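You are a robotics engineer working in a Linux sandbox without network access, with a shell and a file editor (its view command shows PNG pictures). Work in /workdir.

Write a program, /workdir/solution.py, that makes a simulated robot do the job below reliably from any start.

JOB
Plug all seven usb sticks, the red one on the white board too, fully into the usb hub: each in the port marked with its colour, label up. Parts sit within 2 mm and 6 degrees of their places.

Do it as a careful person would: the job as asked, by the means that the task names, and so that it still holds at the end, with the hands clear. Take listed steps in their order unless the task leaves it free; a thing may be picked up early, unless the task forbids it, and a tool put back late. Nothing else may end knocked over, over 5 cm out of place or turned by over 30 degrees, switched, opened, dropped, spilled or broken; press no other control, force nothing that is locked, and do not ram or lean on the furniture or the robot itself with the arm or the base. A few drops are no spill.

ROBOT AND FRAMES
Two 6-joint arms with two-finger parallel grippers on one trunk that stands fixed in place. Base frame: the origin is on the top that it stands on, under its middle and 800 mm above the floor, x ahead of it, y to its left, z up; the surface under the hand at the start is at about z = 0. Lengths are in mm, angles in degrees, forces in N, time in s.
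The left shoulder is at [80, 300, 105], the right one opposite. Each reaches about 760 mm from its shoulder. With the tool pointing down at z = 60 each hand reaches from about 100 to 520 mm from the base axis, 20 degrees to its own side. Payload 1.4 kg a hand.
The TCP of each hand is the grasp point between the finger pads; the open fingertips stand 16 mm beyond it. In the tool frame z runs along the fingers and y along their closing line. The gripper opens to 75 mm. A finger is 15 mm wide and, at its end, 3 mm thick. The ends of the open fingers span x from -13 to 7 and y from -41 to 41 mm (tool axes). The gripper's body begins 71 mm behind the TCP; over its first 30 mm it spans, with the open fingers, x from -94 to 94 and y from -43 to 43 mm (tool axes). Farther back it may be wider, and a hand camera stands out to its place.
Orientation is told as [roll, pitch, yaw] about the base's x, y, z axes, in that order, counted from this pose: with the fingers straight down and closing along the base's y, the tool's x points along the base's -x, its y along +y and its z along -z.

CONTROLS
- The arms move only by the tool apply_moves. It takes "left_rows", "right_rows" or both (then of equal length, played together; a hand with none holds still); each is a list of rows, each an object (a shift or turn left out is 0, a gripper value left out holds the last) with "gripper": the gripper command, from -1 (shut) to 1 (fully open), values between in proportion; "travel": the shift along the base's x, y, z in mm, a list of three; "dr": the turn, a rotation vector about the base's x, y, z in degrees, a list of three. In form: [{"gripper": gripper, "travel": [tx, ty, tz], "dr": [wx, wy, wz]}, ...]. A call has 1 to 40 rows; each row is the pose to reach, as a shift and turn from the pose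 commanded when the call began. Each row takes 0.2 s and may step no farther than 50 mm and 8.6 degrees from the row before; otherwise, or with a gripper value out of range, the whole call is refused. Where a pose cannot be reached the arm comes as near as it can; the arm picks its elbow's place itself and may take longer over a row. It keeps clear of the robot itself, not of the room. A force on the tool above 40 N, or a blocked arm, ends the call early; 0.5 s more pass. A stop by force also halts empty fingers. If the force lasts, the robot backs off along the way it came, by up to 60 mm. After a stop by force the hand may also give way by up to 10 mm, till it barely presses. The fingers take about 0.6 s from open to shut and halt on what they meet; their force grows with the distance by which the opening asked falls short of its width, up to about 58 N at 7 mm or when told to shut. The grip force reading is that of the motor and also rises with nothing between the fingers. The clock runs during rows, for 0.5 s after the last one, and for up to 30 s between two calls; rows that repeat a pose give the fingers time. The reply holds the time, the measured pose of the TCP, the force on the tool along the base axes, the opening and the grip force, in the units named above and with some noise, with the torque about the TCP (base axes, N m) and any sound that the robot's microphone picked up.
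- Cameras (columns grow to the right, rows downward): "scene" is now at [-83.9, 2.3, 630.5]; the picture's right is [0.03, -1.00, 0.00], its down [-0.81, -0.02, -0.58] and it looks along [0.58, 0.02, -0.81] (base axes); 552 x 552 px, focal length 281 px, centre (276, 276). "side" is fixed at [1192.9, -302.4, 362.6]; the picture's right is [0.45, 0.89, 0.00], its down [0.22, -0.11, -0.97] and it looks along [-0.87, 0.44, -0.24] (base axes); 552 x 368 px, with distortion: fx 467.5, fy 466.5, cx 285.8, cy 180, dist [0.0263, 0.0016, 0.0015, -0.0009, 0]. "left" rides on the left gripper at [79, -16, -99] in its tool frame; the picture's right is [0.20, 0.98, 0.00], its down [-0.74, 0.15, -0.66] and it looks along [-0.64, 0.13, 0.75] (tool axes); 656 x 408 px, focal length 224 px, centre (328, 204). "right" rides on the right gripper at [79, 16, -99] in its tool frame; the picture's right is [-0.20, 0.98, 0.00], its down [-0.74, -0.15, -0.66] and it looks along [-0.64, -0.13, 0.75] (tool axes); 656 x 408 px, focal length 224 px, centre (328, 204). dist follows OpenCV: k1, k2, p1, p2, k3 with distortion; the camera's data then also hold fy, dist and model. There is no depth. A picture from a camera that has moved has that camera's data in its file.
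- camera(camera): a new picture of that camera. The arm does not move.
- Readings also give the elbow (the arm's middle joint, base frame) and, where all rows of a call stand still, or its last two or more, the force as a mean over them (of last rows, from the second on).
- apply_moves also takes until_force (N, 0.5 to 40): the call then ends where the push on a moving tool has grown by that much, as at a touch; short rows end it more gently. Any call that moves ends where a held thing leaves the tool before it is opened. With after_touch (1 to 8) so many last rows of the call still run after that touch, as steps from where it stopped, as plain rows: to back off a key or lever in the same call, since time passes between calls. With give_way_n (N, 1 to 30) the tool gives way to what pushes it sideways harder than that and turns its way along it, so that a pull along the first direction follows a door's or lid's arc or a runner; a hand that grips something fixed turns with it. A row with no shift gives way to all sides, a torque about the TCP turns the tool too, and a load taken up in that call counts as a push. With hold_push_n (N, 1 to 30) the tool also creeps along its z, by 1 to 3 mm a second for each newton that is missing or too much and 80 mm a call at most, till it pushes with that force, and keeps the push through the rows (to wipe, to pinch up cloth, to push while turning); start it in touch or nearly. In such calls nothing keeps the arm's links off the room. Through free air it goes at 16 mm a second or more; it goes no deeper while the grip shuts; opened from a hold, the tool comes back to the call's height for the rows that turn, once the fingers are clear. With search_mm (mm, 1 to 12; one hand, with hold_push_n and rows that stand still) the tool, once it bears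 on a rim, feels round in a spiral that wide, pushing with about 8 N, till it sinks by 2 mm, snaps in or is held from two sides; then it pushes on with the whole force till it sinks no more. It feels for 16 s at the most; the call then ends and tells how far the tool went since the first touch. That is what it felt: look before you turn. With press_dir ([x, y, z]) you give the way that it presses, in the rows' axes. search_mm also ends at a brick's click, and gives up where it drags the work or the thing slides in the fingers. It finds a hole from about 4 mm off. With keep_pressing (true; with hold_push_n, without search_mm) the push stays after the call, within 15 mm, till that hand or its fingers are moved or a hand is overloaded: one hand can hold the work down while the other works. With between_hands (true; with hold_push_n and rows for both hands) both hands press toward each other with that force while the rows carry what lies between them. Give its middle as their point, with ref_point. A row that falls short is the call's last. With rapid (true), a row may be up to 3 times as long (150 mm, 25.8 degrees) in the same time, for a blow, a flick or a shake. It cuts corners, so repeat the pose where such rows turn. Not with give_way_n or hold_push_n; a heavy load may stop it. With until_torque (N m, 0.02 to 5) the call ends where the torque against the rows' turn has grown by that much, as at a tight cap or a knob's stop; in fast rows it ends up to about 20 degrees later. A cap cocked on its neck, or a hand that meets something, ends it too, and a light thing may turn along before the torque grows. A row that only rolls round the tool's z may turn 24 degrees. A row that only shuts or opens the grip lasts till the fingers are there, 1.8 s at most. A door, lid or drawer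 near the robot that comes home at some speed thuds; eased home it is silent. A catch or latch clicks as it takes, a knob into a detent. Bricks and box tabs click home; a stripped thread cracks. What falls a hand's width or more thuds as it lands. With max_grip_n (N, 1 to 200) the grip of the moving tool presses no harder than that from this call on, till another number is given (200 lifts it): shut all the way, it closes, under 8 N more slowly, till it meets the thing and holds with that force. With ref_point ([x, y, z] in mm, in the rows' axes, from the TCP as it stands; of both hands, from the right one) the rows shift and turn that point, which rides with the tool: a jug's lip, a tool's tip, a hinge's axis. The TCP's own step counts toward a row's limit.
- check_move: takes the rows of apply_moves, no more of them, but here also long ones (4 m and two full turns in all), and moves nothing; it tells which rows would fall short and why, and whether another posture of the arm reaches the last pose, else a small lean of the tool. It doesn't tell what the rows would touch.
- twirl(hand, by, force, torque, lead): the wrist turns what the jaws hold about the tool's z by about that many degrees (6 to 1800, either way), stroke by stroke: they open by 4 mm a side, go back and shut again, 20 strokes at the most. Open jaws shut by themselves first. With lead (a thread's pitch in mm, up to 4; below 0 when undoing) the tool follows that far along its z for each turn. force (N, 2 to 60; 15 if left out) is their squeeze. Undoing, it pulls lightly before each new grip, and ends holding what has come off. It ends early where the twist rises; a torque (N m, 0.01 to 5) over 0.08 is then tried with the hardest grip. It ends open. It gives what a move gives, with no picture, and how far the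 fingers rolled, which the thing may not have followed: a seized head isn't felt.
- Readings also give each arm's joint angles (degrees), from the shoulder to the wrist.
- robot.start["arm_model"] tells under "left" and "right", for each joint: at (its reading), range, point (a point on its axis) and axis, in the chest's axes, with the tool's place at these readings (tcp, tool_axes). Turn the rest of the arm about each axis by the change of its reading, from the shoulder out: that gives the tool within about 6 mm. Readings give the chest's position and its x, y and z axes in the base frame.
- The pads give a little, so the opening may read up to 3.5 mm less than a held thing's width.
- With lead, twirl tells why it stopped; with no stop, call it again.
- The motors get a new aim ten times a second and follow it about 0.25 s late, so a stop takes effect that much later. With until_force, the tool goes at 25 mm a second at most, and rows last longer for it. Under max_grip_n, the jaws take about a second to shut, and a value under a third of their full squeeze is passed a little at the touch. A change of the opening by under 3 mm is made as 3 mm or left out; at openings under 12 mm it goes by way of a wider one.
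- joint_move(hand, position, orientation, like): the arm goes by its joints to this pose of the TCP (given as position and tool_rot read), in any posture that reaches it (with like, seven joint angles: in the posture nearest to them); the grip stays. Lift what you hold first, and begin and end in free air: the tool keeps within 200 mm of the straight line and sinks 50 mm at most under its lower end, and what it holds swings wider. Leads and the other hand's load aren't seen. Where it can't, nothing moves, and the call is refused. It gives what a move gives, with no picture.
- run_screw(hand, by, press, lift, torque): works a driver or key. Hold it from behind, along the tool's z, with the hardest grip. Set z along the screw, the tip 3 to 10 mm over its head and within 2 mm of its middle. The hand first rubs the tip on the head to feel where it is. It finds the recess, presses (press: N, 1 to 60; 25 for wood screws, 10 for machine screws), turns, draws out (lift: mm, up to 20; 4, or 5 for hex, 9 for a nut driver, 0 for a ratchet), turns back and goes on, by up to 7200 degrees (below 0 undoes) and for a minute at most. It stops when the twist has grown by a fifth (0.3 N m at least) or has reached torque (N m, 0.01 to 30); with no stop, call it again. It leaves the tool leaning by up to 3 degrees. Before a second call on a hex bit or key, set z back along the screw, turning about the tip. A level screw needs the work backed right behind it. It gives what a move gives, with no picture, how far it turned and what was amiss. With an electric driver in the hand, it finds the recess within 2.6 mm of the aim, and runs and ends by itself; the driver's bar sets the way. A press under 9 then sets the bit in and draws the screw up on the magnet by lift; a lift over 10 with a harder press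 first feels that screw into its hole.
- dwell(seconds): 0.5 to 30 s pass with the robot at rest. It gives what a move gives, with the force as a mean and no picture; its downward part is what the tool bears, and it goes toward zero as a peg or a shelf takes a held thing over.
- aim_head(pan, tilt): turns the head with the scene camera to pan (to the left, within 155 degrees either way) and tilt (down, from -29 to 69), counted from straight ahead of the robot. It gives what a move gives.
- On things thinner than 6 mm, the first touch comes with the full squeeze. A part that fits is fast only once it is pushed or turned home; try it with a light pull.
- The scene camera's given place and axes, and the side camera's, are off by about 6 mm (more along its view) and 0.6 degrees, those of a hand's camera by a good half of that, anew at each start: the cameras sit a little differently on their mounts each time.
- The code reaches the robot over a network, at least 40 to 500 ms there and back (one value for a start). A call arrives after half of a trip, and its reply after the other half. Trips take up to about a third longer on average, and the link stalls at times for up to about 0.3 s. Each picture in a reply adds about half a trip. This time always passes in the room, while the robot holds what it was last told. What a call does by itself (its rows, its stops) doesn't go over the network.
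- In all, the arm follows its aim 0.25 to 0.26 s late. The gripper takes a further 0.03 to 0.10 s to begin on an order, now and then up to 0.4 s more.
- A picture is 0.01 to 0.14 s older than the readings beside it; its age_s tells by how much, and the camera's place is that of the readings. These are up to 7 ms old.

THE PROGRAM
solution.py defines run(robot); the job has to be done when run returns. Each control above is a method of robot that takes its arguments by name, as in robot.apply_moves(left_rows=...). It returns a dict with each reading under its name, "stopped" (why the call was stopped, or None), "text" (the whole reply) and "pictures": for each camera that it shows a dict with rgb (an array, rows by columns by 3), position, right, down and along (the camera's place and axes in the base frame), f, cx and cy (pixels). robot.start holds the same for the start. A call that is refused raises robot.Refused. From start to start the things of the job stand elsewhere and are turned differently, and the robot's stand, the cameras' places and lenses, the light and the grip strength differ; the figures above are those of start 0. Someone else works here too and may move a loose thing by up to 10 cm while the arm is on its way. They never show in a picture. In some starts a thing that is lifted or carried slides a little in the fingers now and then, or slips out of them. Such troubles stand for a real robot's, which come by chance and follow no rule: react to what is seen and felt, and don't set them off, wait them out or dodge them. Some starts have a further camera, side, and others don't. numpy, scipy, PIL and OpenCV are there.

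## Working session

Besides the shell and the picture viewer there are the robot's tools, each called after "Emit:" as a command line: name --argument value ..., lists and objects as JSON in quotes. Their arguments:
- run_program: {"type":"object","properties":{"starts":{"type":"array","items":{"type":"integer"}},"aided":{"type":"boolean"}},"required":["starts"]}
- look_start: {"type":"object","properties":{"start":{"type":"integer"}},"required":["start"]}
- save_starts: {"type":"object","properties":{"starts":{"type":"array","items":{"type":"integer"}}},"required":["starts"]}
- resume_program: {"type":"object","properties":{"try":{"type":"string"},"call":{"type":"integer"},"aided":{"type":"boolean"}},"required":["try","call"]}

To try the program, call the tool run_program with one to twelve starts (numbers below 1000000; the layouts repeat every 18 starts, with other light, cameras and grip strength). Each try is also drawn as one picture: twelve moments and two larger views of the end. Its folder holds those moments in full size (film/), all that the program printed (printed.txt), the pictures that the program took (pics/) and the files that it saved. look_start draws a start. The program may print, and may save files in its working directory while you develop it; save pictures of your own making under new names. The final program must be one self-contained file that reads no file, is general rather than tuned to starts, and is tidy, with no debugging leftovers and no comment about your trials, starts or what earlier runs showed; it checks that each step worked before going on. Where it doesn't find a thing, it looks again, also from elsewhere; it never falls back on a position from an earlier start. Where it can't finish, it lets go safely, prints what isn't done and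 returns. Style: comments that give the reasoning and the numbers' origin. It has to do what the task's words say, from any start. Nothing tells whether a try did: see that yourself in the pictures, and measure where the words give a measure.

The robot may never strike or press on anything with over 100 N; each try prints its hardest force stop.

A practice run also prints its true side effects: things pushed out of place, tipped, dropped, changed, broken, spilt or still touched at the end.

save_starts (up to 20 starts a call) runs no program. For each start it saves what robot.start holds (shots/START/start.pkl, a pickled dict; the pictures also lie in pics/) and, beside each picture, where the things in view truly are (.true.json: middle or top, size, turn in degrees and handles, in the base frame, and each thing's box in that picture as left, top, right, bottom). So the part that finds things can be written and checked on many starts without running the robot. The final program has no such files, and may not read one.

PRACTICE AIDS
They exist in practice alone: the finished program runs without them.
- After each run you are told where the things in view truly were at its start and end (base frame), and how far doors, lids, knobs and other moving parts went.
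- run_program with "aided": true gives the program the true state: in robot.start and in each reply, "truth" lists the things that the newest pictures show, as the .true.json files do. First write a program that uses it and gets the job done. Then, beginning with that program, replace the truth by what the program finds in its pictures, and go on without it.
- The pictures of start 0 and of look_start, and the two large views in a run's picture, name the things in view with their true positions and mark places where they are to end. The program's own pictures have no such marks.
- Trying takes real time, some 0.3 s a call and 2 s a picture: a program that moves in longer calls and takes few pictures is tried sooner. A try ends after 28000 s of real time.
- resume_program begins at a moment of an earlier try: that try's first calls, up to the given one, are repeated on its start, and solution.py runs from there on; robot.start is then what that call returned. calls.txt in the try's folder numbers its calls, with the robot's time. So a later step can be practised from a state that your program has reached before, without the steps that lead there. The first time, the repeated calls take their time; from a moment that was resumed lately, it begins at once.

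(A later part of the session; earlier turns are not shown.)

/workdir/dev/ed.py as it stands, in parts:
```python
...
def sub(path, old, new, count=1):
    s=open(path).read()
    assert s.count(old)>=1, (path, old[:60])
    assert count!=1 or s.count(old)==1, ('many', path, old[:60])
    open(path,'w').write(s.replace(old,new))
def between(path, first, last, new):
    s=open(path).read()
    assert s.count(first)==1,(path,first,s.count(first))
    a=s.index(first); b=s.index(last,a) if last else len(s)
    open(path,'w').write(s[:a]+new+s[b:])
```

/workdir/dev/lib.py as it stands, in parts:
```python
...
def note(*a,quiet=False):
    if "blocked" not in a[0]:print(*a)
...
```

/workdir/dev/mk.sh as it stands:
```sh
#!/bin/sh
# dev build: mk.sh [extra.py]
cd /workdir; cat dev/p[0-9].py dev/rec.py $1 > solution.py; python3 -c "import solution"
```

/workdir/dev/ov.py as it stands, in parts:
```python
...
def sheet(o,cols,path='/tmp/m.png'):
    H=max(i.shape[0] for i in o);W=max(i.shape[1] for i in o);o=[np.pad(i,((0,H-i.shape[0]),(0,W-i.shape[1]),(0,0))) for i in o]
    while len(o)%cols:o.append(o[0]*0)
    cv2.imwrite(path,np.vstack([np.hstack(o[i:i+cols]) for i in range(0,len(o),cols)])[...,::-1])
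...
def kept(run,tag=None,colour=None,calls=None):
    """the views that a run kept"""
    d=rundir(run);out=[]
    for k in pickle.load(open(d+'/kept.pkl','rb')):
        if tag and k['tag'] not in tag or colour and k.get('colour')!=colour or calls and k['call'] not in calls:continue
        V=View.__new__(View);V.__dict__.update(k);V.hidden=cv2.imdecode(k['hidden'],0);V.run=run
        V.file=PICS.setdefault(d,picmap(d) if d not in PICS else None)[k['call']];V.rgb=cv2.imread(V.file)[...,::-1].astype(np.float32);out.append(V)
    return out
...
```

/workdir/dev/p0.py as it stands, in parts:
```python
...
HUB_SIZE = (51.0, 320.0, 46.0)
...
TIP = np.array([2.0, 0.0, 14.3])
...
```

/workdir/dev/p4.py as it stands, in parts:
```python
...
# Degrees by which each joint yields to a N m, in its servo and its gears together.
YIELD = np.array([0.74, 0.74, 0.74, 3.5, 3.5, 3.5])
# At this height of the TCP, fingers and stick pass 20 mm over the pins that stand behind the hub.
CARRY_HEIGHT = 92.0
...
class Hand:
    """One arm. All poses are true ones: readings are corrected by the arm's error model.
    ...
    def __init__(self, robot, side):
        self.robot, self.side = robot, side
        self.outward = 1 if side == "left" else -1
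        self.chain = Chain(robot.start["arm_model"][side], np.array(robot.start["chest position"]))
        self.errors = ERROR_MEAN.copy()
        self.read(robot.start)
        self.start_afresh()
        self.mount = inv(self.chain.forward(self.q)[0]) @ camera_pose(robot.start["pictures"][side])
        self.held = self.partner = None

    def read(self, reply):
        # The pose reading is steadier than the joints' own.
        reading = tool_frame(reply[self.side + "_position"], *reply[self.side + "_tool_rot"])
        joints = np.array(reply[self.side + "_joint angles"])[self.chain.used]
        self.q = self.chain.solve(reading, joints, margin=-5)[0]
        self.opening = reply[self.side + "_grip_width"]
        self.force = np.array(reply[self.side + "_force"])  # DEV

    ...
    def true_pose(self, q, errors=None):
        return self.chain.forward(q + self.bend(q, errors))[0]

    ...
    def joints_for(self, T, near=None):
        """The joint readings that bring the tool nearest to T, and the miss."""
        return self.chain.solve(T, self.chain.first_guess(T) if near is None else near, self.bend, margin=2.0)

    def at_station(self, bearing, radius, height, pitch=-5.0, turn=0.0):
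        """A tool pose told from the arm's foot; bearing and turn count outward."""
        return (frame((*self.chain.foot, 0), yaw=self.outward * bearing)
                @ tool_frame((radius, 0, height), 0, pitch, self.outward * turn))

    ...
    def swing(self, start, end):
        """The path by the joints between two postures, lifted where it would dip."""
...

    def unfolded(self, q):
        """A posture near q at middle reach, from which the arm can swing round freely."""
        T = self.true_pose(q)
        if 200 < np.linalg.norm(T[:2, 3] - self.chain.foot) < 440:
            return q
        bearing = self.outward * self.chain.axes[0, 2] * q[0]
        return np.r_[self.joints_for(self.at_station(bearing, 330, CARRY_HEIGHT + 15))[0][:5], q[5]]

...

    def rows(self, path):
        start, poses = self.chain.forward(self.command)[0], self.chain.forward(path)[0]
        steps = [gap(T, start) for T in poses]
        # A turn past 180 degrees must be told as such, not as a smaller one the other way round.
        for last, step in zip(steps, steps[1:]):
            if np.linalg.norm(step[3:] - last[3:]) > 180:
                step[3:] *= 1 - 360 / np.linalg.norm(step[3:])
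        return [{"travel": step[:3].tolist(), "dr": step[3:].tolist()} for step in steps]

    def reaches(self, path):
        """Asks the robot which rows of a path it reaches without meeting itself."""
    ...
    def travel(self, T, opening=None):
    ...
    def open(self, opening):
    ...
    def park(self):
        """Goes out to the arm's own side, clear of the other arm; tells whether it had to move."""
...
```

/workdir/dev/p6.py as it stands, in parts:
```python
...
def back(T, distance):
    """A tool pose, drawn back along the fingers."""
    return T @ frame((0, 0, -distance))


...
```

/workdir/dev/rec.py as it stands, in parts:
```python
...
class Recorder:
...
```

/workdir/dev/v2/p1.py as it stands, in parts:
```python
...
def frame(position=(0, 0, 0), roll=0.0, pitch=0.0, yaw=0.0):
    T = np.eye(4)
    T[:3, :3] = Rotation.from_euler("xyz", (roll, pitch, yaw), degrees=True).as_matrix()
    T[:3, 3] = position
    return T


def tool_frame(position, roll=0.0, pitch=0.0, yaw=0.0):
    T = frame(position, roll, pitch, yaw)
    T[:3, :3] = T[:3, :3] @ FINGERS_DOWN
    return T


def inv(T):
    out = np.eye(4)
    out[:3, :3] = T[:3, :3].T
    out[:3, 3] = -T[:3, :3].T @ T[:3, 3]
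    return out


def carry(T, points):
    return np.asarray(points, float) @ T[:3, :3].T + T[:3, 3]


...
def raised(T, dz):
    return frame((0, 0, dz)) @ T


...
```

```bash
cd /workdir && cat dev/p6.py
```

```text
# ---------------------------------------------------------------------------- the job

# Where a hand looks out over its half of the table: bearing, radius and turn as in Hand.at_station.
LOOKOUTS = ((10, 400, 10), (0, 260, -100), (-20, 300, 10), (-40, 260, -90), (-60, 300, 10))
# A plug slides in freely for 5 mm, resists from there on, and snaps home from about 8 mm.
SEATED = 11.2
UP = np.array([0.0, 0.0, 1.0])
PLUG_TIP = frame((PLUG_LENGTH, 0, 0))


class Lost(Trouble):
    """A stick is not where it was thought to be."""


class Moved(Trouble):
    """A stick was moved while the hand came down to it."""


def back(T, distance):
    """A tool pose, drawn back along the fingers."""
    return T @ frame((0, 0, -distance))


def lying(S):
    return stick_at(middle_of(S), heading(S))


def recognise(view, S, colour, turn, least):
    """The pose of a stick that lies at the height of S, within 13 pixels and turn degrees of it, or None."""
    guesses = [inv(view.pose) @ stick_at(middle_of(S), heading(S) + k * turn) for k in (-1, 0, 1)]
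    score, T = max((match_stick(view, T, colour, 13, True) for T in guesses), key=lambda match: match[0])
    fit = fit_stick(view, T, colour, at_known_distance(T, (5, 5, 5, 0.7, 0.7, 4))) if score > least else None
    keep("inspect", view, colour=colour, S=S, fit=fit)  # DEV
    note("  inspect", colour, round(score, 2), fit and (round(fit[2], 2), offset(inv(S) @ view.pose @ fit[0]).round(1)), quiet=True)  # DEV
    if fit is None:
        return None
    found = lying(view.pose @ fit[0])
    return along_sight(found, view.pose[:3, 3], UP, S[2, 3] - found[2, 3])


def tip_in(port, S):
    """Where the tip of the plug is in a port's frame."""
    return (inv(port) @ S @ PLUG_TIP)[:3, 3]


def on_axis(port, depth):
    """The pose of a stick that is in line with a port, its tip at some depth."""
    return port @ frame((depth - PLUG_LENGTH, 0, 0))


def pitched(S, x, pitch):
    """A stick's pose, pitched about the point x of its axis."""
    return S @ frame((x, 0, 0), pitch=pitch) @ frame((-x, 0, 0))


class Job:
    def __init__(self, robot):
        self.robot = robot
        self.hands = [Hand(robot, side) for side in ("left", "right")]
        self.hands[0].partner, self.hands[1].partner = self.hands[::-1]
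        # sticks holds the poses as far as known; depths holds those sticks that were let go in their ports.
        self.sticks, self.depths, self.leads, self.views = {}, {}, {}, []
        self.surveys, self.searches = 0, dict.fromkeys(COLOURS, 0)

    def scene(self):
        picture = self.robot.camera(camera="scene")["pictures"]["scene"]
        return View(picture, camera_pose(picture))

    def others(self, colour):
        return [S for name, S in self.sticks.items() if name != colour]

    def seated(self, colour):
        return self.depths.get(colour, 0) > SEATED

    def measure_hub(self):
        found = find_hub(self.scene())
        for pan, tilt in ((0, 55), (20, 50), (-20, 50), (0, 68)):
            if found is None:
                for hand in self.hands:
                    hand.park()
                self.robot.aim_head(pan=pan, tilt=tilt)
                found = find_hub(self.scene())
        if found is None:
            raise Trouble("the hub was not found")
        self.hub = HubSurvey(self.hands, *found)
        for hand in self.hands:
            if not (self.hub.calibrate(hand) or self.hub.calibrate(hand)):
                raise Trouble(f"the {hand.side} hand's camera does not make out the hub")
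        self.planner = Planner(self.hub)

    # ------------------------------------------------------------------------ finding sticks

    def survey(self):
        """Pictures of the whole table, each time from somewhat different places."""
        shift = (0, 9, -9)[self.surveys % 3]
        self.surveys += 1
        for hand in self.hands:
            hand.park()
        self.views, self.leads = [self.scene()], {}
        for hand in self.hands:
            for bearing, radius, turn in LOOKOUTS:
                with contextlib.suppress(Trouble):
                    # Nearly shut fingers hide least.
                    hand.travel(hand.at_station(bearing + shift, radius + shift, 135, -5, turn), 20)
                    self.views.append(hand.look())
            hand.park()
        for view in self.views: keep("survey", view)  # DEV

    def blind(self):
        return [self.hub.corners, *(carry(self.sticks[colour], stick_corners(2)) for colour in self.depths)]

    def leads_for(self, colour):
        """The places where the survey shows something like this stick, likeliest first."""
        if colour not in self.leads:
            found = []
            for view in self.views:
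                camera = view.pose[:3, 3]
                for x, y in itertools.product((130, 370, 610), (-330, -90, 150, 390)):
                    # The white board, 13 mm thick, lies far out on the left.
                    centre = np.array([x, y, 17 if x > 500 and y > 0 else 4])
                    # Beyond 5.5 mm a pixel a stick is only a speck.
                    if np.sum((camera - centre) ** 2) / (view.f * camera[2]) < 5.5:
                        found += find_sticks(view, colour, centre, 125, self.blind())
                # Later on a stick may also have fallen onto the hub.
                for y in (-85, 85) * (self.surveys > 1):
                    found += [(score, S) for score, S in find_sticks(view, colour, carry(self.hub.pose, (25, y, ON_HUB)), 90)
                              if score > 0.66 and self.hub.is_under(S)]
            groups = []
            for score, S in sorted(found, key=lambda entry: -entry[0]):
                group = next((g for g in groups if np.linalg.norm(middle_of(g[1]) - middle_of(S)) < 35), None)
                if group is None:
                    groups.append(group := [0.0, S])
                group[0] += max(0.0, score - 0.4) ** 2
            groups.sort(key=lambda g: -g[0])
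            self.leads[colour] = [S for weight, S in groups[:3] if weight > max(0.03, 0.25 * groups[0][0])]
            note("leads", colour, [(round(w, 2), *middle_of(S)[:2].round().tolist(), round(heading(S))) for w, S in groups[:3]], quiet=True)  # DEV
        return self.leads[colour]

    def search(self, colour):
        """The next place to look for a stick; where none is left, the table is surveyed anew."""
        if not self.leads_for(colour) and self.searches[colour] < 3:
            self.searches[colour] += 1
            self.survey()
        if not self.leads_for(colour):
            raise Lost("it is nowhere to be seen")
        return self.leads[colour].pop(0)

    def spot(self, hand, colour):
        """Finds a stick from 70 mm above where it should be; it may have been moved by 100 mm."""
        view, middle = hand.look(), middle_of(self.sticks[colour])
        keep("spot", view, colour=colour, S=self.sticks[colour])  # DEV
        if middle[2] > 35:
            # Among the hub's labels only the pattern on a stick's own top is sure to stand out.
            found = recognise(view, self.sticks[colour], colour, 8, 0.48)
            if found is not None:
                return found
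        for level, blind in ((4 if middle[2] > 35 else middle[2], self.blind()), (ON_HUB, ())):
            for score, S in find_sticks(view, colour, (*middle[:2], level), 125, blind):
                if score < 0.52 or level > 35 and not self.hub.is_under(S):
                    continue
                fit = fit_stick(view, inv(view.pose) @ S, colour, within((8, 8, 1 if level > 35 else 4, 1, 1, 6)))
                note("  spot", colour, round(score, 2), (middle_of(S) - middle).round(), round(wrap(heading(S) - heading(self.sticks[colour]))), fit and (round(fit[1], 2), round(fit[2], 2), colour_of(view, fit[0], colour), round(match_stick(view, fit[0], colour, 2, True)[0], 2)), quiet=True)  # DEV
                if fit is None or colour_of(view, fit[0], colour) != colour:
                    continue
                if colour == "white":
                    # Shadows and the hub's labels can look like this stick, but they lack its lettering.
                    sure = fit[1] > 0.35 and match_stick(view, fit[0], colour, 2, True)[0] > 0.5
                else:
                    sure = score > 0.62 and fit[2] < 0.65
                if sure:
                    return lying(view.pose @ fit[0])
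        raise Lost("it is not where it seemed to be")

    def inspect(self, hand, colour):
        """The pose of the stick that lies just below the fingertips, and the camera's place."""
        view, S = hand.look(), self.sticks[colour]
        camera = view.pose[:3, 3]
        found = recognise(view, along_sight(S, camera, UP, ON_HUB - S[2, 3]) if S[2, 3] > 35 else S, colour, 4, 0.38)
        if found is None:
            raise Moved("it is no longer under the hand")
        return found, camera

    def see_hub(self, view, S):
        """The hub's pose as it shows behind a stick at S. Between the two, the arm's errors cancel."""
        view = copy.deepcopy(view)
        for stick in (S, *(self.sticks[colour] for colour in self.depths)):
            view.hide(inv(view.pose) @ stick, stick_corners(1.5), 2)
        seen = fit_hub(view, inv(view.pose) @ self.hub.pose, self.hub.marks, 16)
        note("    hub", seen and (round(seen[2], 1), (carry(view.pose @ seen[0] @ inv(self.hub.pose), S[:3, 3]) - S[:3, 3]).round(1), turn_of(view.pose @ seen[0] @ inv(self.hub.pose)).round(1)), quiet=True)  # DEV
        return self.hub.pose if seen is None else view.pose @ seen[0]

    def see_load(self, hand, colour, grip):
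        """Checks that the stick is still held and measures how. Returns the view and the hub's pose."""
        if not grip.widths[0] < hand.opening < grip.widths[1]:
            raise Trouble("the stick has slipped")
        view, S = hand.look(), hand.pose @ hand.held
        prior = inv(view.pose) @ S
        # A stick that slides in the fingers also turns between the pads.
        matches = [match_stick(view, pitched(prior, grip.pose[0, 3], pitch), colour, 12, True) for pitch in (0, -12, 12)]
        score, T = max(matches, key=lambda match: match[0] + 0.05 * (match is matches[0]))
        slid = np.linalg.norm(middle_of(T) - middle_of(prior)) > 1.5
        spread = (5, 2, 5, 2, 8, 2) if slid else (2, 1.5, 2, 1.5, 1, 1.5)
        fit = fit_stick(view, T, colour, at_known_distance(prior, spread), prior) if score > 0.3 else None
        keep("load", view, colour=colour, S=S, fit=fit, held=hand.held)  # DEV
        note("  load", colour, [round(m[0], 2) for m in matches], slid, fit and (round(fit[2], 2), offset(inv(prior) @ fit[0]).round(1)), quiet=True)  # DEV
        if fit is not None:
            hand.held = inv(hand.pose) @ view.pose @ fit[0]
        return view, self.see_hub(view, hand.pose @ hand.held)

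    def see_depth(self, view, hub, colour, depths):
        """How deep a stick is in its port; it is looked for near the given depths. None if it is not there."""
        port = inv(view.pose) @ hub @ self.hub.port(colour)
        # A plug that is only part way in may hang.
        guesses = [pitched(on_axis(port, depth), PLUG_LENGTH - depth, pitch) for depth in depths
                   for pitch in ((0,) if depth > 10 else (0, -8, -16))]
        matches = [match_stick(view, T, colour, 2, True) for T in guesses]
        best = int(np.argmax([score for score, _ in matches]))
        fit = fit_stick(view, matches[best][1], colour, within((3, 0.4, 0.3, 1, 1.5, 1)), guesses[best])
        keep("depth", view, colour=colour, S=view.pose @ guesses[best], fit=fit)  # DEV
        note("  depth", colour, round(matches[best][0], 2), best, fit and (round(fit[2], 2), offset(inv(port) @ fit[0] @ PLUG_TIP).round(1)), quiet=True)  # DEV
        return tip_in(port, fit[0])[0] if fit is not None and matches[best][0] > 0.3 else None

    # ------------------------------------------------------------------------ handling sticks

    def approach(self, colour):
        """Brings a hand over a stick, set for its next carry, and returns that carry."""
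        ready = None
        for _ in range(5):
            step = self.planner.plan(self.sticks[colour], colour, self.others(colour), ready)
            if step is None:
                raise Lost("there is no way to take it to its port")
            hand, grip = step[:2]
            over = back(self.sticks[colour] @ grip.pose, 70)
            if (hand, grip) == ready and np.abs(gap(over, hand.pose)).max() < 20:
                return step
            hand.partner.park()
            hand.travel(over, grip.opening)
            self.sticks[colour], ready = self.spot(hand, colour), (hand, grip)
        raise Trouble("it does not stay in one place")

    def feel_ground(self, hand, grip, S):
        """How much higher than thought a stick lies, from touching the ground beside it with some 4 N."""
        for press in (5, 11, 17):
            hand.glide(raised(S @ grip.pose, -press), 6)
            rise = (carry(hand.pose, TIP) - carry(S @ grip.pose, TIP))[2]
            note("  ground", press, round(rise, 1), "z", round(S[2, 3] + rise, 1), hand.force, quiet=True)  # DEV
            if rise > 2.5 - press:
                hand.follow(hand.line(raised(S @ grip.pose, rise + 3)))
                return rise
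        raise Trouble("the fingers find no ground")

    def grasp(self, hand, grip, S, press):
        """Goes down to a stick, press mm beyond touching what it lies on, and shuts gently on it."""
        hand.glide(raised(S @ grip.pose, -press), 8)
        # The fingers centre and straighten the stick; the other errors of the hold remain.
        error = offset(inv(S @ grip.pose) @ hand.pose)
        hand.close((5, 15, 200))
        note("  grasp", error.round(1), hand.opening, hand.force, quiet=True)  # DEV
        if not grip.widths[0] < hand.opening < grip.widths[1]:
            raise Trouble(f"the fingers shut to {hand.opening} mm")
        hand.held = inv(grip.pose @ nudge(error * (1, 0, 1, 0, 1, 0)))

    def pick_up(self, hand, colour, grip):
        for _ in range(3):
            guess = self.sticks[colour]
            hand.settle(back(guess @ grip.pose, 24))
            S, camera = self.inspect(hand, colour)
            self.sticks[colour] = S
            if np.abs(gap(S, guess)).max() < 5:
                break
        if S[2, 3] < 35:
            S = self.sticks[colour] = along_sight(S, camera, UP, self.feel_ground(hand, grip, S))
        self.grasp(hand, grip, S, 0 if grip.roll else 1)
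        hand.follow(hand.line(raised(hand.pose, 15), 6))

    def put_down(self, hand, colour, grip, place):
        hand.travel(raised(place @ inv(hand.held), 20))
        hand.settle(raised(place @ inv(hand.held), 12))
        hub = self.see_load(hand, colour, grip)[1]
        self.set_down(hand, grip, hub @ inv(self.hub.pose) @ place)
        self.sticks[colour] = place

    def set_down(self, hand, grip, S):
        hand.glide(raised(S @ inv(hand.held), -1.5), 5)
        note("  set", gap(S @ inv(hand.held), hand.pose).round(1), hand.force, quiet=True)  # DEV
        self.let_go(hand, grip)

    def let_go(self, hand, grip):
        hand.open(grip.release)
        hand.creep(hand.line(back(hand.true_pose(hand.aim), 24), 6))

    def press(self, hand, port, steps):
        """Leads the held plug's tip through steps of (depth, y, z, push in N, shake) at a port."""
        steps = np.array(steps, float)
        tips = np.array([port @ frame(step[:3]) for step in steps])
        q = hand.joints_for(tips @ inv(hand.held @ PLUG_TIP), hand.q)[0]
        hand.creep(q + hand.lead(q, port[:3, 3], steps[:, 3:4] * port[:3, 0]) + steps[:, 4:] * SHAKE)

    def touch_face(self, hand, colour, grip, port, beside):
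        """Rests the plug's tip on the hub, half beside the mouth. Returns the port's pose.

        The touch tells the stick's distance from the camera, which the picture alone does not.
        """
        self.press(hand, port, [(depth, beside, 0, push, (-1) ** k) for k, (depth, push) in enumerate(
            ((-4, 0), (-2, 0), (0, 0), (1, 0), (2, 0.7), (2, 1.5), (2, 2.2), (2, 3), (2, 3)))] + [(2, beside, 0, 3, 0)])
        view, hub = self.see_load(hand, colour, grip)
        port, S = hub @ self.hub.port(colour), hand.pose @ hand.held
        T = inv(view.pose) @ along_sight(S, view.pose[:3, 3], port[:3, 0], -tip_in(port, S)[0])
        fit = fit_stick(view, T, colour, within((0.15, 1, 2, 1, 2, 1)))
        hand.held = inv(hand.pose) @ view.pose @ (T if fit is None else fit[0])
        note("  touch", colour, tip_in(port, S).round(1), offset(inv(port) @ hand.pose @ hand.held @ PLUG_TIP).round(1), "grip", offset(grip.pose @ hand.held).round(1), hand.force, quiet=True)  # DEV
        return port

    def enter(self, hand, colour, grip):
        """Works the plug into the mouth of its port, and returns the port's pose.

        The mouth takes the plug from about 1 mm off, and friction keeps the arm from being so
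        exact. So the tip is rubbed to and fro over the mouth under a push of 2 N.
        """
        port = self.hub.pose @ self.hub.port(colour)
        # The arm has more room on the side away from its foot.
        side = np.sign(port[1, 3] - hand.chain.foot[1])
        hand.travel(raised(on_axis(port, -7), 40) @ inv(hand.held))
        port = self.see_load(hand, colour, grip)[1] @ self.hub.port(colour)
        hand.creep(hand.line(on_axis(port, -8) @ frame((0, 3 * side, 0)) @ inv(hand.held), 10))
        for attempt in range(4):
            hand.settle(on_axis(port, -5) @ frame((0, 5 * side, 0)) @ inv(hand.held), tolerance=1.5)
            port = self.touch_face(hand, colour, grip, port, 5 * side)
            k = np.arange(31 + 15 * attempt)
            across = side * (5 + attempt / 2) * np.cos(k * np.pi / 3)
            upward = (3.5 + attempt / 2) * np.sin(2 * np.pi * k / k[-1])
            rub = [(2, y, z, 2 + attempt / 2, 0.7 * (-1) ** i) for i, (y, z) in enumerate(zip(across, upward))]
            self.press(hand, port, rub + [(3, 0, 0, 3, shake) for shake in (1, -1, 1, 0)])
            felt = tip_in(port, hand.pose @ hand.held)
            seen = tip_in(self.see_load(hand, colour, grip)[1] @ self.hub.port(colour), hand.pose @ hand.held)
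            note("  swept", colour, felt.round(1), seen.round(1), hand.force, quiet=attempt == 0)  # DEV
            if felt[0] + seen[0] > 2 * 2.3 and np.abs(seen[1:]).max() < 4.5:
                # Plug and port are now in line, so the plug's place is the best measure of the port's.
                return port @ frame(tip_in(port, hand.pose @ hand.held) * (0, 1, 1))
            self.press(hand, port, [(depth, 0, 0, 0, (-1) ** depth) for depth in range(1, -7, -1)])
        raise Trouble("the plug does not find the port")

    def push_home(self, hand, colour, grip, port):
        """Pushes the plug in and lets go. About 0.7 of the push asked arrives."""
        self.depths[colour], self.sticks[colour] = 5, self.hub.pose @ self.hub.port(colour)
        last = 3
        for push in (12,) if grip.part_way else (23, 28):
            ramp = np.r_[np.linspace(last, push, 10), [push] * 4]
            depth = 8 if grip.part_way else PLUG_LENGTH
            try:
                self.press(hand, port, [(depth, 0, 0, force, (-1) ** k) for k, force in enumerate(ramp)])
                last = push
            except Trouble as trouble:
                note("   push", trouble, quiet=True)  # DEV
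                # The robot takes an arm that lags far behind its aim for blocked, and eases off.
                last = 0
            felt = tip_in(port, hand.pose @ hand.held)[0]
            note("  pushed", colour, push, round(felt, 1), hand.force, quiet=True)  # DEV
            # The gears' give adds some 2 mm to the depth that the motors tell.
            if felt > PLUG_LENGTH + 1:
                break
        self.press(hand, port, [(felt, 0, 0, force, (-1) ** k * (force > 0))
                                for k, force in enumerate(np.linspace(last, 0, 12))])
        self.let_go(hand, grip)

    def check_port(self, hand, colour):
        """Looks how deep a stick that was let go sits in its port."""
        view = hand.look()
        depth = self.see_depth(view, self.see_hub(view, self.sticks[colour]), colour, (4, 7, 10, 13))
        note(colour, "in", depth and round(depth, 1), hand.side)  # DEV
        if depth is None:
            del self.depths[colour]
            self.sticks[colour] = raised(on_axis(self.sticks[colour], -15), 4 - PORT_Z)
        else:
            self.depths[colour] = depth

    def push_again(self, colour):
        """Takes hold of a stick that is only part way in its port, and pushes it home."""
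        port = self.hub.pose @ self.hub.port(colour)
        hand, grip = self.planner.way_to_port(colour, self.others(colour))
        hand.partner.park()
        hand.travel(back(on_axis(port, self.depths[colour]) @ grip.pose, 45), grip.release)
        hand.settle(back(on_axis(port, self.depths[colour]) @ grip.pose, 24))
        self.check_port(hand, colour)
        if colour in self.depths and not self.seated(colour):
            try:
                self.grasp(hand, grip, on_axis(port, self.depths[colour]), 1)
                self.push_home(hand, colour, grip, port)
            except Trouble:
                self.let_go(hand, grip)
            self.planner.doubt((colour, "again"), hand, grip, 0.3)
            self.check_port(hand, colour)

    def recover(self, hand, colour, grip):
        """After trouble: a stick that is still held goes back where it was taken from."""
        if colour in self.depths or hand.held is None:
            self.let_go(hand, grip)
        elif hand.opening < 5:
            # It fell out on the way, so most likely it lies below the hand.
            self.sticks[colour], self.leads[colour] = stick_at((*hand.pose[:2, 3], 4), heading(hand.pose @ hand.held)), []
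            self.let_go(hand, grip)
        else:
            port = self.hub.pose @ self.hub.port(colour)
            if np.linalg.norm(tip_in(port, hand.pose @ hand.held)) < 15:
                self.press(hand, port, [(-8, 0, 0, force, 0) for force in (0, -2, -4, -2, 0)])
            hand.travel(raised(self.sticks[colour] @ inv(hand.held), 12))
            self.set_down(hand, grip, self.sticks[colour])

    def carry_on(self, colour):
        """One carry of a stick toward its port."""
        hand, grip, place, pose = self.approach(colour)
        start = self.planner.source(self.sticks[colour], [])[0]
        note(colour, hand.side, grip.name, "to", place, quiet=place != colour)  # DEV
        try:
            self.pick_up(hand, colour, grip)
            if place == colour:
                self.push_home(hand, colour, grip, self.enter(hand, colour, grip))
                self.check_port(hand, colour)
            else:
                self.put_down(hand, colour, grip, pose)
        except Trouble as trouble:
            note("!!", colour, hand.side, grip.name, place, str(trouble)[:110])  # DEV
            if not isinstance(trouble, Moved):
                self.planner.doubt(start if hand.held is None else place, hand, grip, 0.6)
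            self.recover(hand, colour, grip)

    def plug(self, colour):
        for _ in range(8):
            if self.seated(colour):
                return
            try:
                if colour in self.depths:
                    self.push_again(colour)
                else:
                    if colour not in self.sticks:
                        self.sticks[colour] = self.search(colour)
                    self.carry_on(colour)
            except Lost as trouble:
                note("!! lost", colour, trouble)  # DEV
                self.sticks.pop(colour, None)
            except Trouble as trouble:
                note("!! trouble", colour, str(trouble)[:110])  # DEV

    def run(self):
        self.measure_hub()
        self.survey()
        for colour in COLOURS:
            if self.leads_for(colour):
                self.sticks[colour] = self.leads[colour].pop(0)

        def under_ports(colour):
            x, y, _ = carry(inv(self.hub.pose), middle_of(self.sticks.get(colour, frame((1000, 0, 0)))))
            return -120 < x < 0 and abs(y) < HUB_SIZE[1] / 2 + 40

        # Sticks that lie in front of the hub go first, before plugged ones stand out over them.
        for colour in sorted(self.hub.order, key=under_ports, reverse=True):
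            self.plug(colour)
        self.planner.doubts.clear()
        for colour in self.hub.order:
            self.plug(colour)


def run(robot):
    robot = Recorder(robot)  # DEV
    job = Job(robot)
    try:
        job.run()
    except Trouble as trouble:
        print("Stopped:", trouble)
    except BaseException:  # DEV
        robot.save(); raise  # DEV
    for hand in job.hands:
        with contextlib.suppress(Trouble):
            hand.park()
    missing = [colour for colour in COLOURS if not job.seated(colour)]
    print("Not plugged in: " + ", ".join(missing) if missing else "All seven sticks are plugged in.")
    robot.save()  # DEV
```

```bash
cd /workdir && cat dev/e21.py; cat dev/lib.py | head -40; cat /tmp/t5.py | head -60
```

```text
def run(robot):
    import re
    hands=[Hand(robot,s) for s in('left','right')];hands[0].partner,hands[1].partner=hands[::-1]
    rb=Recorder(robot);out={}
    xs=np.arange(175,175-30*2,-2.);h=hands[0]
    h.partner.park();h.travel(tool_frame((260,150,95),0,-5,0),18)
    for y,z in((216,23),(216,27),(216,31),(216,17),(206,23),(226,23)):
        for roll in (24,31,37):
            line=[]
            for pitch in(-28,-21,-14,-7,0):
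                g=Grip(0,pitch,roll);T=np.array([frame((x,y,z))@g.pose for x in xs]);q,miss=h.joints_for(T)
                path=np.vstack([np.linspace(h.q,q[0],5)[1:],q])
                t=robot.check_move(**{h.side+'_rows':h.rows(path)})['text']
                m=re.search(r'fall short: row ([\d, ]+)',t);bad=set(int(k)-5 for k in m.group(1).replace(',',' ').split()) if m else set()
                ok=[k for k in range(len(xs)) if k not in bad and miss[k]<.5]
                first=next((k for k in range(ok[0],len(xs)) if k not in ok),len(xs)) if ok else 0
                line.append('%3d'%(xs[first-1]) if ok else ' - ')
            print(y,z,'%3d:'%roll,' '.join(line),end='   ')
        print()
import os;os.environ.setdefault('OPENBLAS_NUM_THREADS','1')
import pickle,sys,json,glob,time
for _p in sorted(glob.glob('/workdir/dev/p[0-9].py')):exec(compile(open(_p).read(),_p,'exec'))
np.set_printoptions(suppress=True,linewidth=190)
def rpy(T):return Rotation.from_matrix(T[:3,:3]).as_euler('xyz',degrees=True)
def show(T):return np.r_[T[:3,3],rpy(T)].round(1)
def note(*a,quiet=False):
    if "blocked" not in a[0]:print(*a)
def keep(*a,**k):pass
exec(open('/workdir/dev/ov.py').read())
exec(open('/workdir/dev/lib.py').read())
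class Fake:
    def __init__(s,st):s.start=st
    def check_move(s,**k):return {'text':'ok'}
def truth(s):
    seen={}
    for f in sorted(glob.glob(f'/workdir/shots/{s}/pics/*.true.json')):
        d=json.load(open(f));items=d if isinstance(d,list) else d.get('things',d)
        for t in items:
            if 'usb' in t['name']:seen[tuple(t['centre'])]=t
    return list(seen.values())
def fake_reach(hand,grip,S,ported):
    if ported and hand.side=="left" and S[1,3]>200 and (S@frame((-ported,0,0))@grip.pose)[0,3]<107:return False
    T=S@frame((-25 if ported else 0,0,0))@grip.pose;c=(T@hand.mount)[:2,3]
    return np.linalg.norm(c-hand.chain.foot)>85 and np.linalg.norm(c)>60
if __name__=='__main__':
  for s in map(int,sys.argv[1:]):
    st=pickle.load(open(f'/workdir/shots/{s}/start.pkl','rb'));rb=Fake(st);hands=[Hand(rb,x) for x in('left','right')]
    p=st['pictures']['scene'];hub=HubSurvey(hands,*find_hub(View(p,camera_pose(p))))
    t0=time.time();P=Planner(hub);P.in_reach=fake_reach;print(s,hub.place.round(),round(time.time()-t0,1),np.isfinite(P.costs).mean().round(2))
    others=[]
    for c,t in zip(COLOURS,truth(s)):
        P.plan(tpose(t),c,others) or print('NONE',c);others.append(hub.pose@hub.port(c))
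    print(time.time()-t0)
```

```bash
cd /workdir && cat > dev/e23.py <<'E'
def run(robot):
    import re
    hands=[Hand(robot,s) for s in('left','right')];hands[0].partner,hands[1].partner=hands[::-1]
    rb=Recorder(robot);h=hands[1]
    h.partner.park();h.travel(h.at_station(-20,260,95),40)
    out=[]
    turns=np.arange(-120,121,15)
    for b in (-25,-80):
      for r in (80,97,115,135):
        for roll in (0,-12,12):
          line=[]
          for pitch in (36,27,18,6,-8,-20):
            Ts=[]
            for t in turns:
                T=frame((*h.chain.foot,0),yaw=-b)@frame((r,0,0),yaw=t)@tool_frame((0,0,0),roll,pitch,0)
                T[:3,3]+=T[:3,3]-carry(T,TIP)+(0,0,3)
                Ts.append(T)
            q,miss=h.joints_for(np.array(Ts))
            path=np.vstack([np.linspace(h.q,q[0],6)[1:],q])
            ok=h.reaches(path)[5:]
            line.append(''.join('j' if m>.5 else '#' if o else '.' for o,m in zip(ok,miss)))
          out.append('%3d %3d %3d '%(b,r,roll)+' '.join(line))
    open('scan.txt','w').write('\n'.join(out))
E
dev/mk.sh dev/e23.py
```

```text
(no output)
```

Emit:
run_program --starts '[2]'

```text
start 2: the program ran to its end; ended at 16 s after 148 calls; force stops 0; side effects: none; picture: runs/023_start2/film.png
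truly, at the start (base frame, mm): usb stick middle [621.0, 393.0, 17.0], turned -89.0 degrees; usb stick middle [317.0, 23.0, 4.0], turned -10.0 degrees; usb stick middle [81.0, -123.0, 4.0], turned 73.0 degrees; usb stick middle [159.0, -11.0, 4.0], turned 115.0 degrees; usb stick middle [137.0, -240.0, 4.0], turned 170.0 degrees; usb stick middle [420.0, -91.0, 4.0], turned 120.0 degrees; usb stick middle [424.0, 24.0, 4.0], turned -175.0 degrees; bench scale middle [375.0, -350.0, 9.0], turned -90.0 degrees; camera target plate middle [474.0, 314.0, 14.0], turned -91.0 degrees; crimp pin middle [354.0, 344.0, 3.0], turned -59.0 degrees; copier power key middle [540.0, -316.0, 46.0], slid to -0.0 (shut 0.0, open 2.0); copier copy key middle [540.0, -360.0, 46.0], slid to -0.0 (shut 0.0, open 2.0); dowel pin middle [366.0, 141.0, 29.0], turned -90.0 degrees; bench scale tare button middle [289.0, -405.0, 19.0], slid to -0.0 (shut 0.0, open 2.0); dowel pin middle [314.0, 141.0, 29.0], turned -90.0 degrees; pin stand middle [340.0, 115.0, 9.0], turned -90.0 degrees
truly, at the end (base frame, mm): usb stick middle [621.0, 393.0, 17.0], turned -89.0 degrees; usb stick middle [317.0, 23.0, 4.0], turned -10.0 degrees; usb stick middle [81.0, -123.0, 4.0], turned 73.0 degrees; usb stick middle [159.0, -11.0, 4.0], turned 115.0 degrees; usb stick middle [137.0, -240.0, 4.0], turned 170.0 degrees; usb stick middle [420.0, -91.0, 4.0], turned 120.0 degrees; usb stick middle [424.0, 24.0, 4.0], turned -175.0 degrees; crimp pin middle [354.0, 344.0, 3.0], turned -59.0 degrees; bench scale middle [375.0, -350.0, 9.0], turned -90.0 degrees; red test lead middle [345.0, 544.0, 3.0]; camera target plate middle [474.0, 314.0, 14.0], turned -91.0 degrees; bench scale tare button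 middle [289.0, -405.0, 19.0], slid to -0.0 (shut 0.0, open 2.0); copier power key middle [540.0, -316.0, 46.0], slid to -0.0 (shut 0.0, open 2.0); white plastic board middle [613.0, 449.0, 6.0], turned -90.0 degrees; copier copy key middle [540.0, -360.0, 46.0], slid to -0.0 (shut 0.0, open 2.0); dowel pin middle [366.0, 141.0, 29.0], turned -90.0 degrees
truly, parts that move: copier power key slides from 0 (shut) to 2 (open) mm: -0 at the start, -0 to -0 on the way, -0 at the end; copier copy key slides from 0 (shut) to 2 (open) mm: -0 at the start, -0 to -0 on the way, -0 at the end; bench scale tare button slides from 0 (shut) to 2 (open) mm: -0 at the start, -0 to -0 on the way, -0 at the end
```

```bash
cd /workdir && echo "            pitch 36          27                18                6                 -8                -20    (turn -120..120 step 15)"; cat runs/023_start2/scan.txt
```

```text
            pitch 36          27                18                6                 -8                -20    (turn -120..120 step 15)
-25  80   0 ...######........ ....####......... .....##.......... ................. ................. jj.............jj
-25  80 -12 ..#######........ ...######........ ....####......... ................. ................j j..............jj
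-25  80  12 ...####.......... ....##........... ................. ................. j................ jj..............j
-25  97   0 ..###########.... ...######........ ....####......... ................. ................. j...............j
-25  97 -12 ###########...... #########........ #########........ .#######......... .#######........j j###...........jj
-25  97  12 ...############.. ....###.......... .....#........... ................. j................ jj..............j
-25 115   0 ###############.. ###############.. #########........ .#######......... .######.......... j######.........j
-25 115 -12 ############..... ##########....... #########........ ########......... ########........j j#######.......jj
-25 115  12 ..#############.. ..##############. ....####......... .....##.......... j................ jj..............j
-25 135   0 ################. ################. ################. ########......... #######.......... j######.........j
-25 135 -12 ###############.. ###############.. ###########...... #########........ ########........j j#######........j
-25 135  12 ################. ################. ################. .######.......... j#####........... j#####..........j
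-80  80   0 ................. ................. ................. ................. ................. jj.............jj
-80  80 -12 ................j ................j ................. ................. ................j j..............jj
-80  80  12 ................. ................. ................. ................. j................ jj..............j
-80  97   0 ......###........ ................. ................. ................. ................. j...............j
-80  97 -12 .......##.......j ................. ................. ................. ................j j..............jj
-80  97  12 ......###........ ................. ................. ................. j................ jj..............j
-80 115   0 .....#####....... ......####....... ......###........ ................. ................. j...............j
-80 115 -12 ....#####........ ......###........ .......##........ ................. ................j j..............jj
-80 115  12 .....######...... ......#####...... ......#.......... ................. j................ jj..............j
-80 135   0 ..#######........ ...######........ ....#######...... ................. ................. j...............j
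-80 135 -12 .########........ #########........ #########........ #########........ ########........j j###............j
-80 135  12 ...#######....... ....######....... .......#####..... ................. j................ j...............j
```

```bash
cd /workdir; ls runs/022_start121/ runs/022_start121/pics | head -40; sed -n 1,60p dev/ov.py
```

```text
runs/022_start121/:
calls.txt
film
film.png
kept.pkl
log.pkl
notes.txt
pics
printed.txt
solution.py

runs/022_start121/pics:
000_left.json
000_left.png
000_right.json
000_right.png
000_scene.json
000_scene.png
000_side.json
000_side.png
001_scene.json
001_scene.png
005_left.json
005_left.png
009_left.json
009_left.png
014_left.json
014_left.png
018_left.json
018_left.png
022_left.json
022_left.png
027_left.json
027_left.png
032_left.json
032_left.png
039_right.json
039_right.png
043_right.json
043_right.png
def crop(im,uv,half=(80,70),sc=3):
    u,v=np.round(uv).astype(int);i=cv2.copyMakeBorder(np.clip(im,0,255).astype(np.uint8),200,200,200,200,0)
    return cv2.resize(i[v+200-half[1]:v+200+half[1],u+200-half[0]:u+200+half[0]],None,fx=sc,fy=sc,interpolation=cv2.INTER_CUBIC)
def sheet(o,cols,path='/tmp/m.png'):
    H=max(i.shape[0] for i in o);W=max(i.shape[1] for i in o);o=[np.pad(i,((0,H-i.shape[0]),(0,W-i.shape[1]),(0,0))) for i in o]
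    while len(o)%cols:o.append(o[0]*0)
    cv2.imwrite(path,np.vstack([np.hstack(o[i:i+cols]) for i in range(0,len(o),cols)])[...,::-1])
class Replay:
    """stands in for the robot when going through a log"""
    def __init__(s,L):s.start=L[0][2];s.pic=None
    def camera(s,camera):return s.pic
def views(run,tags=None):
    if '_' not in run:run+='_*'
    """yields (tag,hand,view) for every hand picture, with the calibration redone"""
    L=pickle.load(open(glob.glob(f'/workdir/runs/{run}/log.pkl')[0],'rb'));rb=Replay(L);hands=[Hand(rb,s) for s in('left','right')]
    p=rb.start['pictures']['scene'];hub=HubSurvey(hands,*find_hub(View(p,camera_pose(p))));out=[];n0={}
    for n,k,o in L[1:]:
        if 'left_position' in o:
            for h in hands:h.read(o)
        if n.startswith('camera') and k['camera']!='scene':
            h=hands[k['camera']=='right'];rb.pic=o;V=h.look();V.tool=h.pose;V.opening=h.opening;V.cam=h.camera_in_tool();V.q=h.q;V.side=h.side
            if n.endswith(':cal'):hub.sight(h,V,20 if h.side in n0 else 35);n0[h.side]=1
            else:out.append((n[7:],V))
    return out,hub,hands
def loadD():
    D=pickle.load(open('/tmp/D.pkl','rb'))
    def mk(d):
        V=View.__new__(View);V.__dict__.update(d);V.rgb=V.rgb.astype(np.float32);return V
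    for s in D:D[s]['views']=[mk(d) for d in D[s]['views']];D[s]['scene']=mk(D[s]['scene'])
    return D
def tpose(t):return frame(t['centre'],yaw=t['yaw']+180)@frame((-STICK_MIDDLE,0,0))
def rundir(run):
    return glob.glob('/workdir/runs/'+(run if '_' in run else run+'_*'))[0]
def kept(run,tag=None,colour=None,calls=None):
    """the views that a run kept"""
    d=rundir(run);out=[]
    for k in pickle.load(open(d+'/kept.pkl','rb')):
        if tag and k['tag'] not in tag or colour and k.get('colour')!=colour or calls and k['call'] not in calls:continue
        V=View.__new__(View);V.__dict__.update(k);V.hidden=cv2.imdecode(k['hidden'],0);V.run=run
        V.file=PICS.setdefault(d,picmap(d) if d not in PICS else None)[k['call']];V.rgb=cv2.imread(V.file)[...,::-1].astype(np.float32);out.append(V)
    return out
PICS={}
def picmap(d):
    L=pickle.load(open(d+'/log.pkl','rb'));calls=[o['call'] for n,k,o in L if n=='camera']
    files=sorted((f for f in glob.glob(d+'/pics/*.png') if not os.path.basename(f).startswith('000_')),key=lambda f:int(os.path.basename(f).split('_')[0]))
    return dict(zip(calls,files))
def overlay(V,T,colour,half=(60,60),sc=3,gamma=.7,draw=True):
    uv=V.project(T,(-15,0,0));im=crop(255*(np.clip(V.rgb,0,255)/255)**gamma,uv,half,sc).copy();o=np.round(uv)-half
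    if draw:
        for (x0,x1,hw,z) in((-BODY_LENGTH,0,BODY_HALF_WIDTH,4),(0,PLUG_LENGTH,PLUG_HALF_WIDTH,1.9),(LABEL_X-13.3,LABEL_X+13.3,6.8,4)):
            for p in(V.project(T,[(x0,hw,z),(x1,hw,z),(x1,-hw,z),(x0,-hw,z)])-o+.5)*sc-.5:cv2.circle(im,tuple(np.round(p).astype(int).tolist()),1,(255,0,255),-1)
    cv2.putText(im,str(getattr(V,'call','')),(3,14),0,.5,(255,255,0));return im
def near_truth(V,S):
    t=[x for x in V.truth or [] if x['name']=='usb stick'];return min(t,key=lambda x:np.linalg.norm(x['centre']-middle_of(S))) if t else None
def calviews(run):
    """the calibration views of a run, per hand, as (hand, [views])"""
    d=rundir(run);L=pickle.load(open(d+'/log.pkl','rb'));rb=Replay(L);hands=[Hand(rb,s) for s in('left','right')];pm=picmap(d);out={h:[] for h in hands};scenes=[]
    for n,k,o in L[1:]:
        if 'left_position' in o:
            for h in hands:h.read(o)
```

View /workdir/start0/pics/000_side.png

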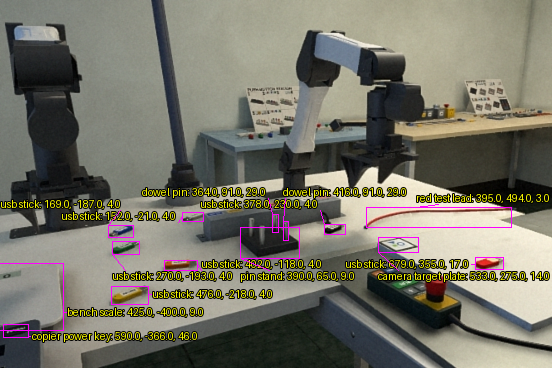

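```bash
cd /workdir && cat > /tmp/t30.py <<'E'
exec(open('/workdir/dev/lib.py').read())
Vs=kept('022_start121',['survey'])
o=[]
xs,ys=np.meshgrid(np.arange(240,-40,-1.),np.arange(-80,-440,-1.),indexing='ij')
for V in Vs[6:11]:
    P=np.stack([xs,ys,0*xs],-1).reshape(-1,3)
    c=carry(inv(V.pose),P);uv=(c[:,:2]/np.maximum(c[:,2:],1)*V.f+V.centre).reshape(*xs.shape,2).astype(np.float32)
    im=cv2.remap(V.rgb,uv[...,0],uv[...,1],1).astype(np.uint8).copy()
    for x in (60,100,140):
        for y in (-200,-300,-400):cv2.circle(im,(-80-y,240-x),2,(255,0,255),-1)
    o.append(im)
sheet(o,3)
E
python3 /tmp/t30.py
```

```text
(no output)
```

View /tmp/m.png

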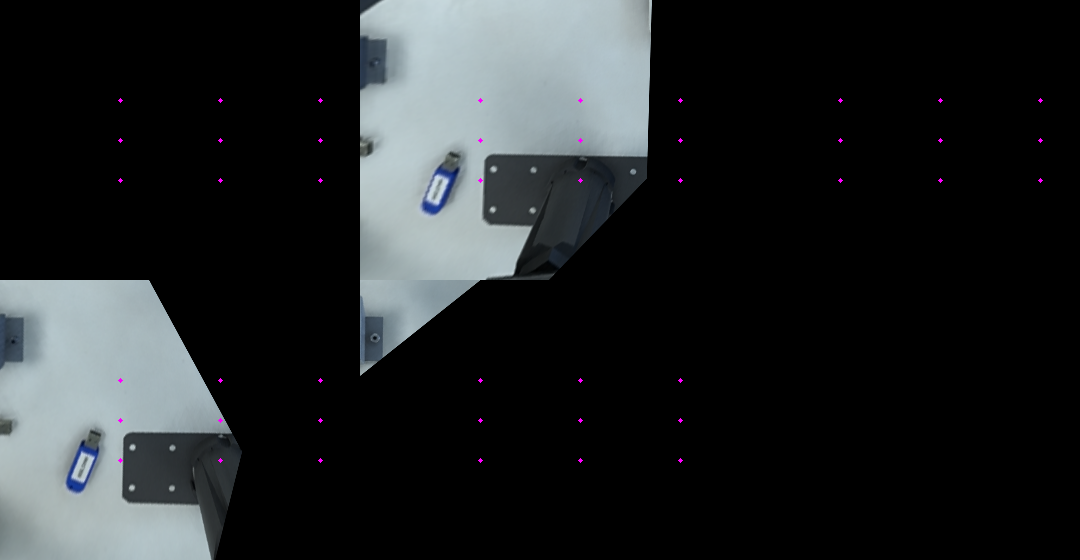

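```bash
cd /workdir && mkdir -p dev/v3 && cp dev/p[0-9].py dev/v3/ && cat > /tmp/ed1.py <<'E'
import sys;sys.path.insert(0,'/workdir/dev')
from ed import *
P4,P5,P6='dev/p4.py','dev/p5.py','dev/p6.py'
sub(P4,'YIELD = np.array([0.74, 0.74, 0.74, 3.5, 3.5, 3.5])','YIELD = np.array([0.8, 0.8, 0.8, 5.9, 5.9, 5.9])')
between(P4,'    def unfolded(self, q):','    def rows(self, path):','''    def ways_up(self, q):
        """Paths from the posture q up and out to where the arm can swing round freely, the best first."""
        T = self.true_pose(q)
        # Free means at middle reach and well away from the trunk, which stands 100 degrees inward.
        bearing = self.outward * self.chain.axes[0, 2] * q[0]
        is_free = bearing > -46 and 200 < np.linalg.norm(T[:2, 3] - self.chain.foot) < 440
        free = np.r_[self.joints_for(self.at_station(max(bearing, -45), 330, CARRY_HEIGHT + 15))[0][:5], q[5]]
        # Close to its own foot the arm cannot rise so high; there it is enough to clear the hub.
        rises = sorted({max(0.0, height - T[2, 3]) for height in (CARRY_HEIGHT, HUB_SIZE[2] + 24)}, reverse=True)
        for rise in rises:
            for top in (raised(T, rise), back(T, rise / max(0.7, -T[2, 2])))[:1 + (rise > 5)]:
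                up = np.vstack([q, self.line(top, start=q)])
                yield up if is_free else np.vstack([up, self.swing(up[-1], free)])

    def way_out(self):
        """The first of the ways up that the robot can follow from here, or else what it can of the last."""
        if self.known_way is None or self.known_way[0] is not self.aim:
            for path in self.ways_up(self.aim):
                reached = self.reaches(path)
                if reached[1:].all():
                    break
            if not reached[1:].all(): note("   ?? no clean way out", self.side, reached * 1)  # DEV
            reached[-1] = True
            self.known_way = self.aim, path[reached]
        return self.known_way[1]

    def route(self, T, then=()):
        """Paths over everything on the table and down to T, or None if the robot cannot follow any.

        The path then must also be in reach from there.
        """
        goal, miss = self.joints_for(T)
        if miss > 15:
            return None
        out = self.way_out()
        for way_in in self.ways_up(goal):
            over = np.vstack([out, self.swing(out[-1], way_in[-1])])
            # The robot checks few rows at a time, so the part in the air is thinned.
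            path = np.vstack([thinned(over, 12), thinned(way_in[::-1], 20), *then])
            reached = self.reaches(path)
            if reached[min(len(over), 12) - 1:].all():
                path = np.vstack([over, way_in[::-1]])
                top = np.nonzero(self.true_pose(path)[:, 2, 3] > T[2, 3] + 15)[0]
                return np.split(path, [top[-1] + 1 if len(top) else len(path)])
            if not reached[-1 - len(then):].all():
                break
        return None

''')
sub(P4,'self.held = self.partner = None','self.held = self.partner = self.known_way = None')
E
sed -n 1,5p dev/p2.py >/dev/null; echo
```

```text
(no output)
```

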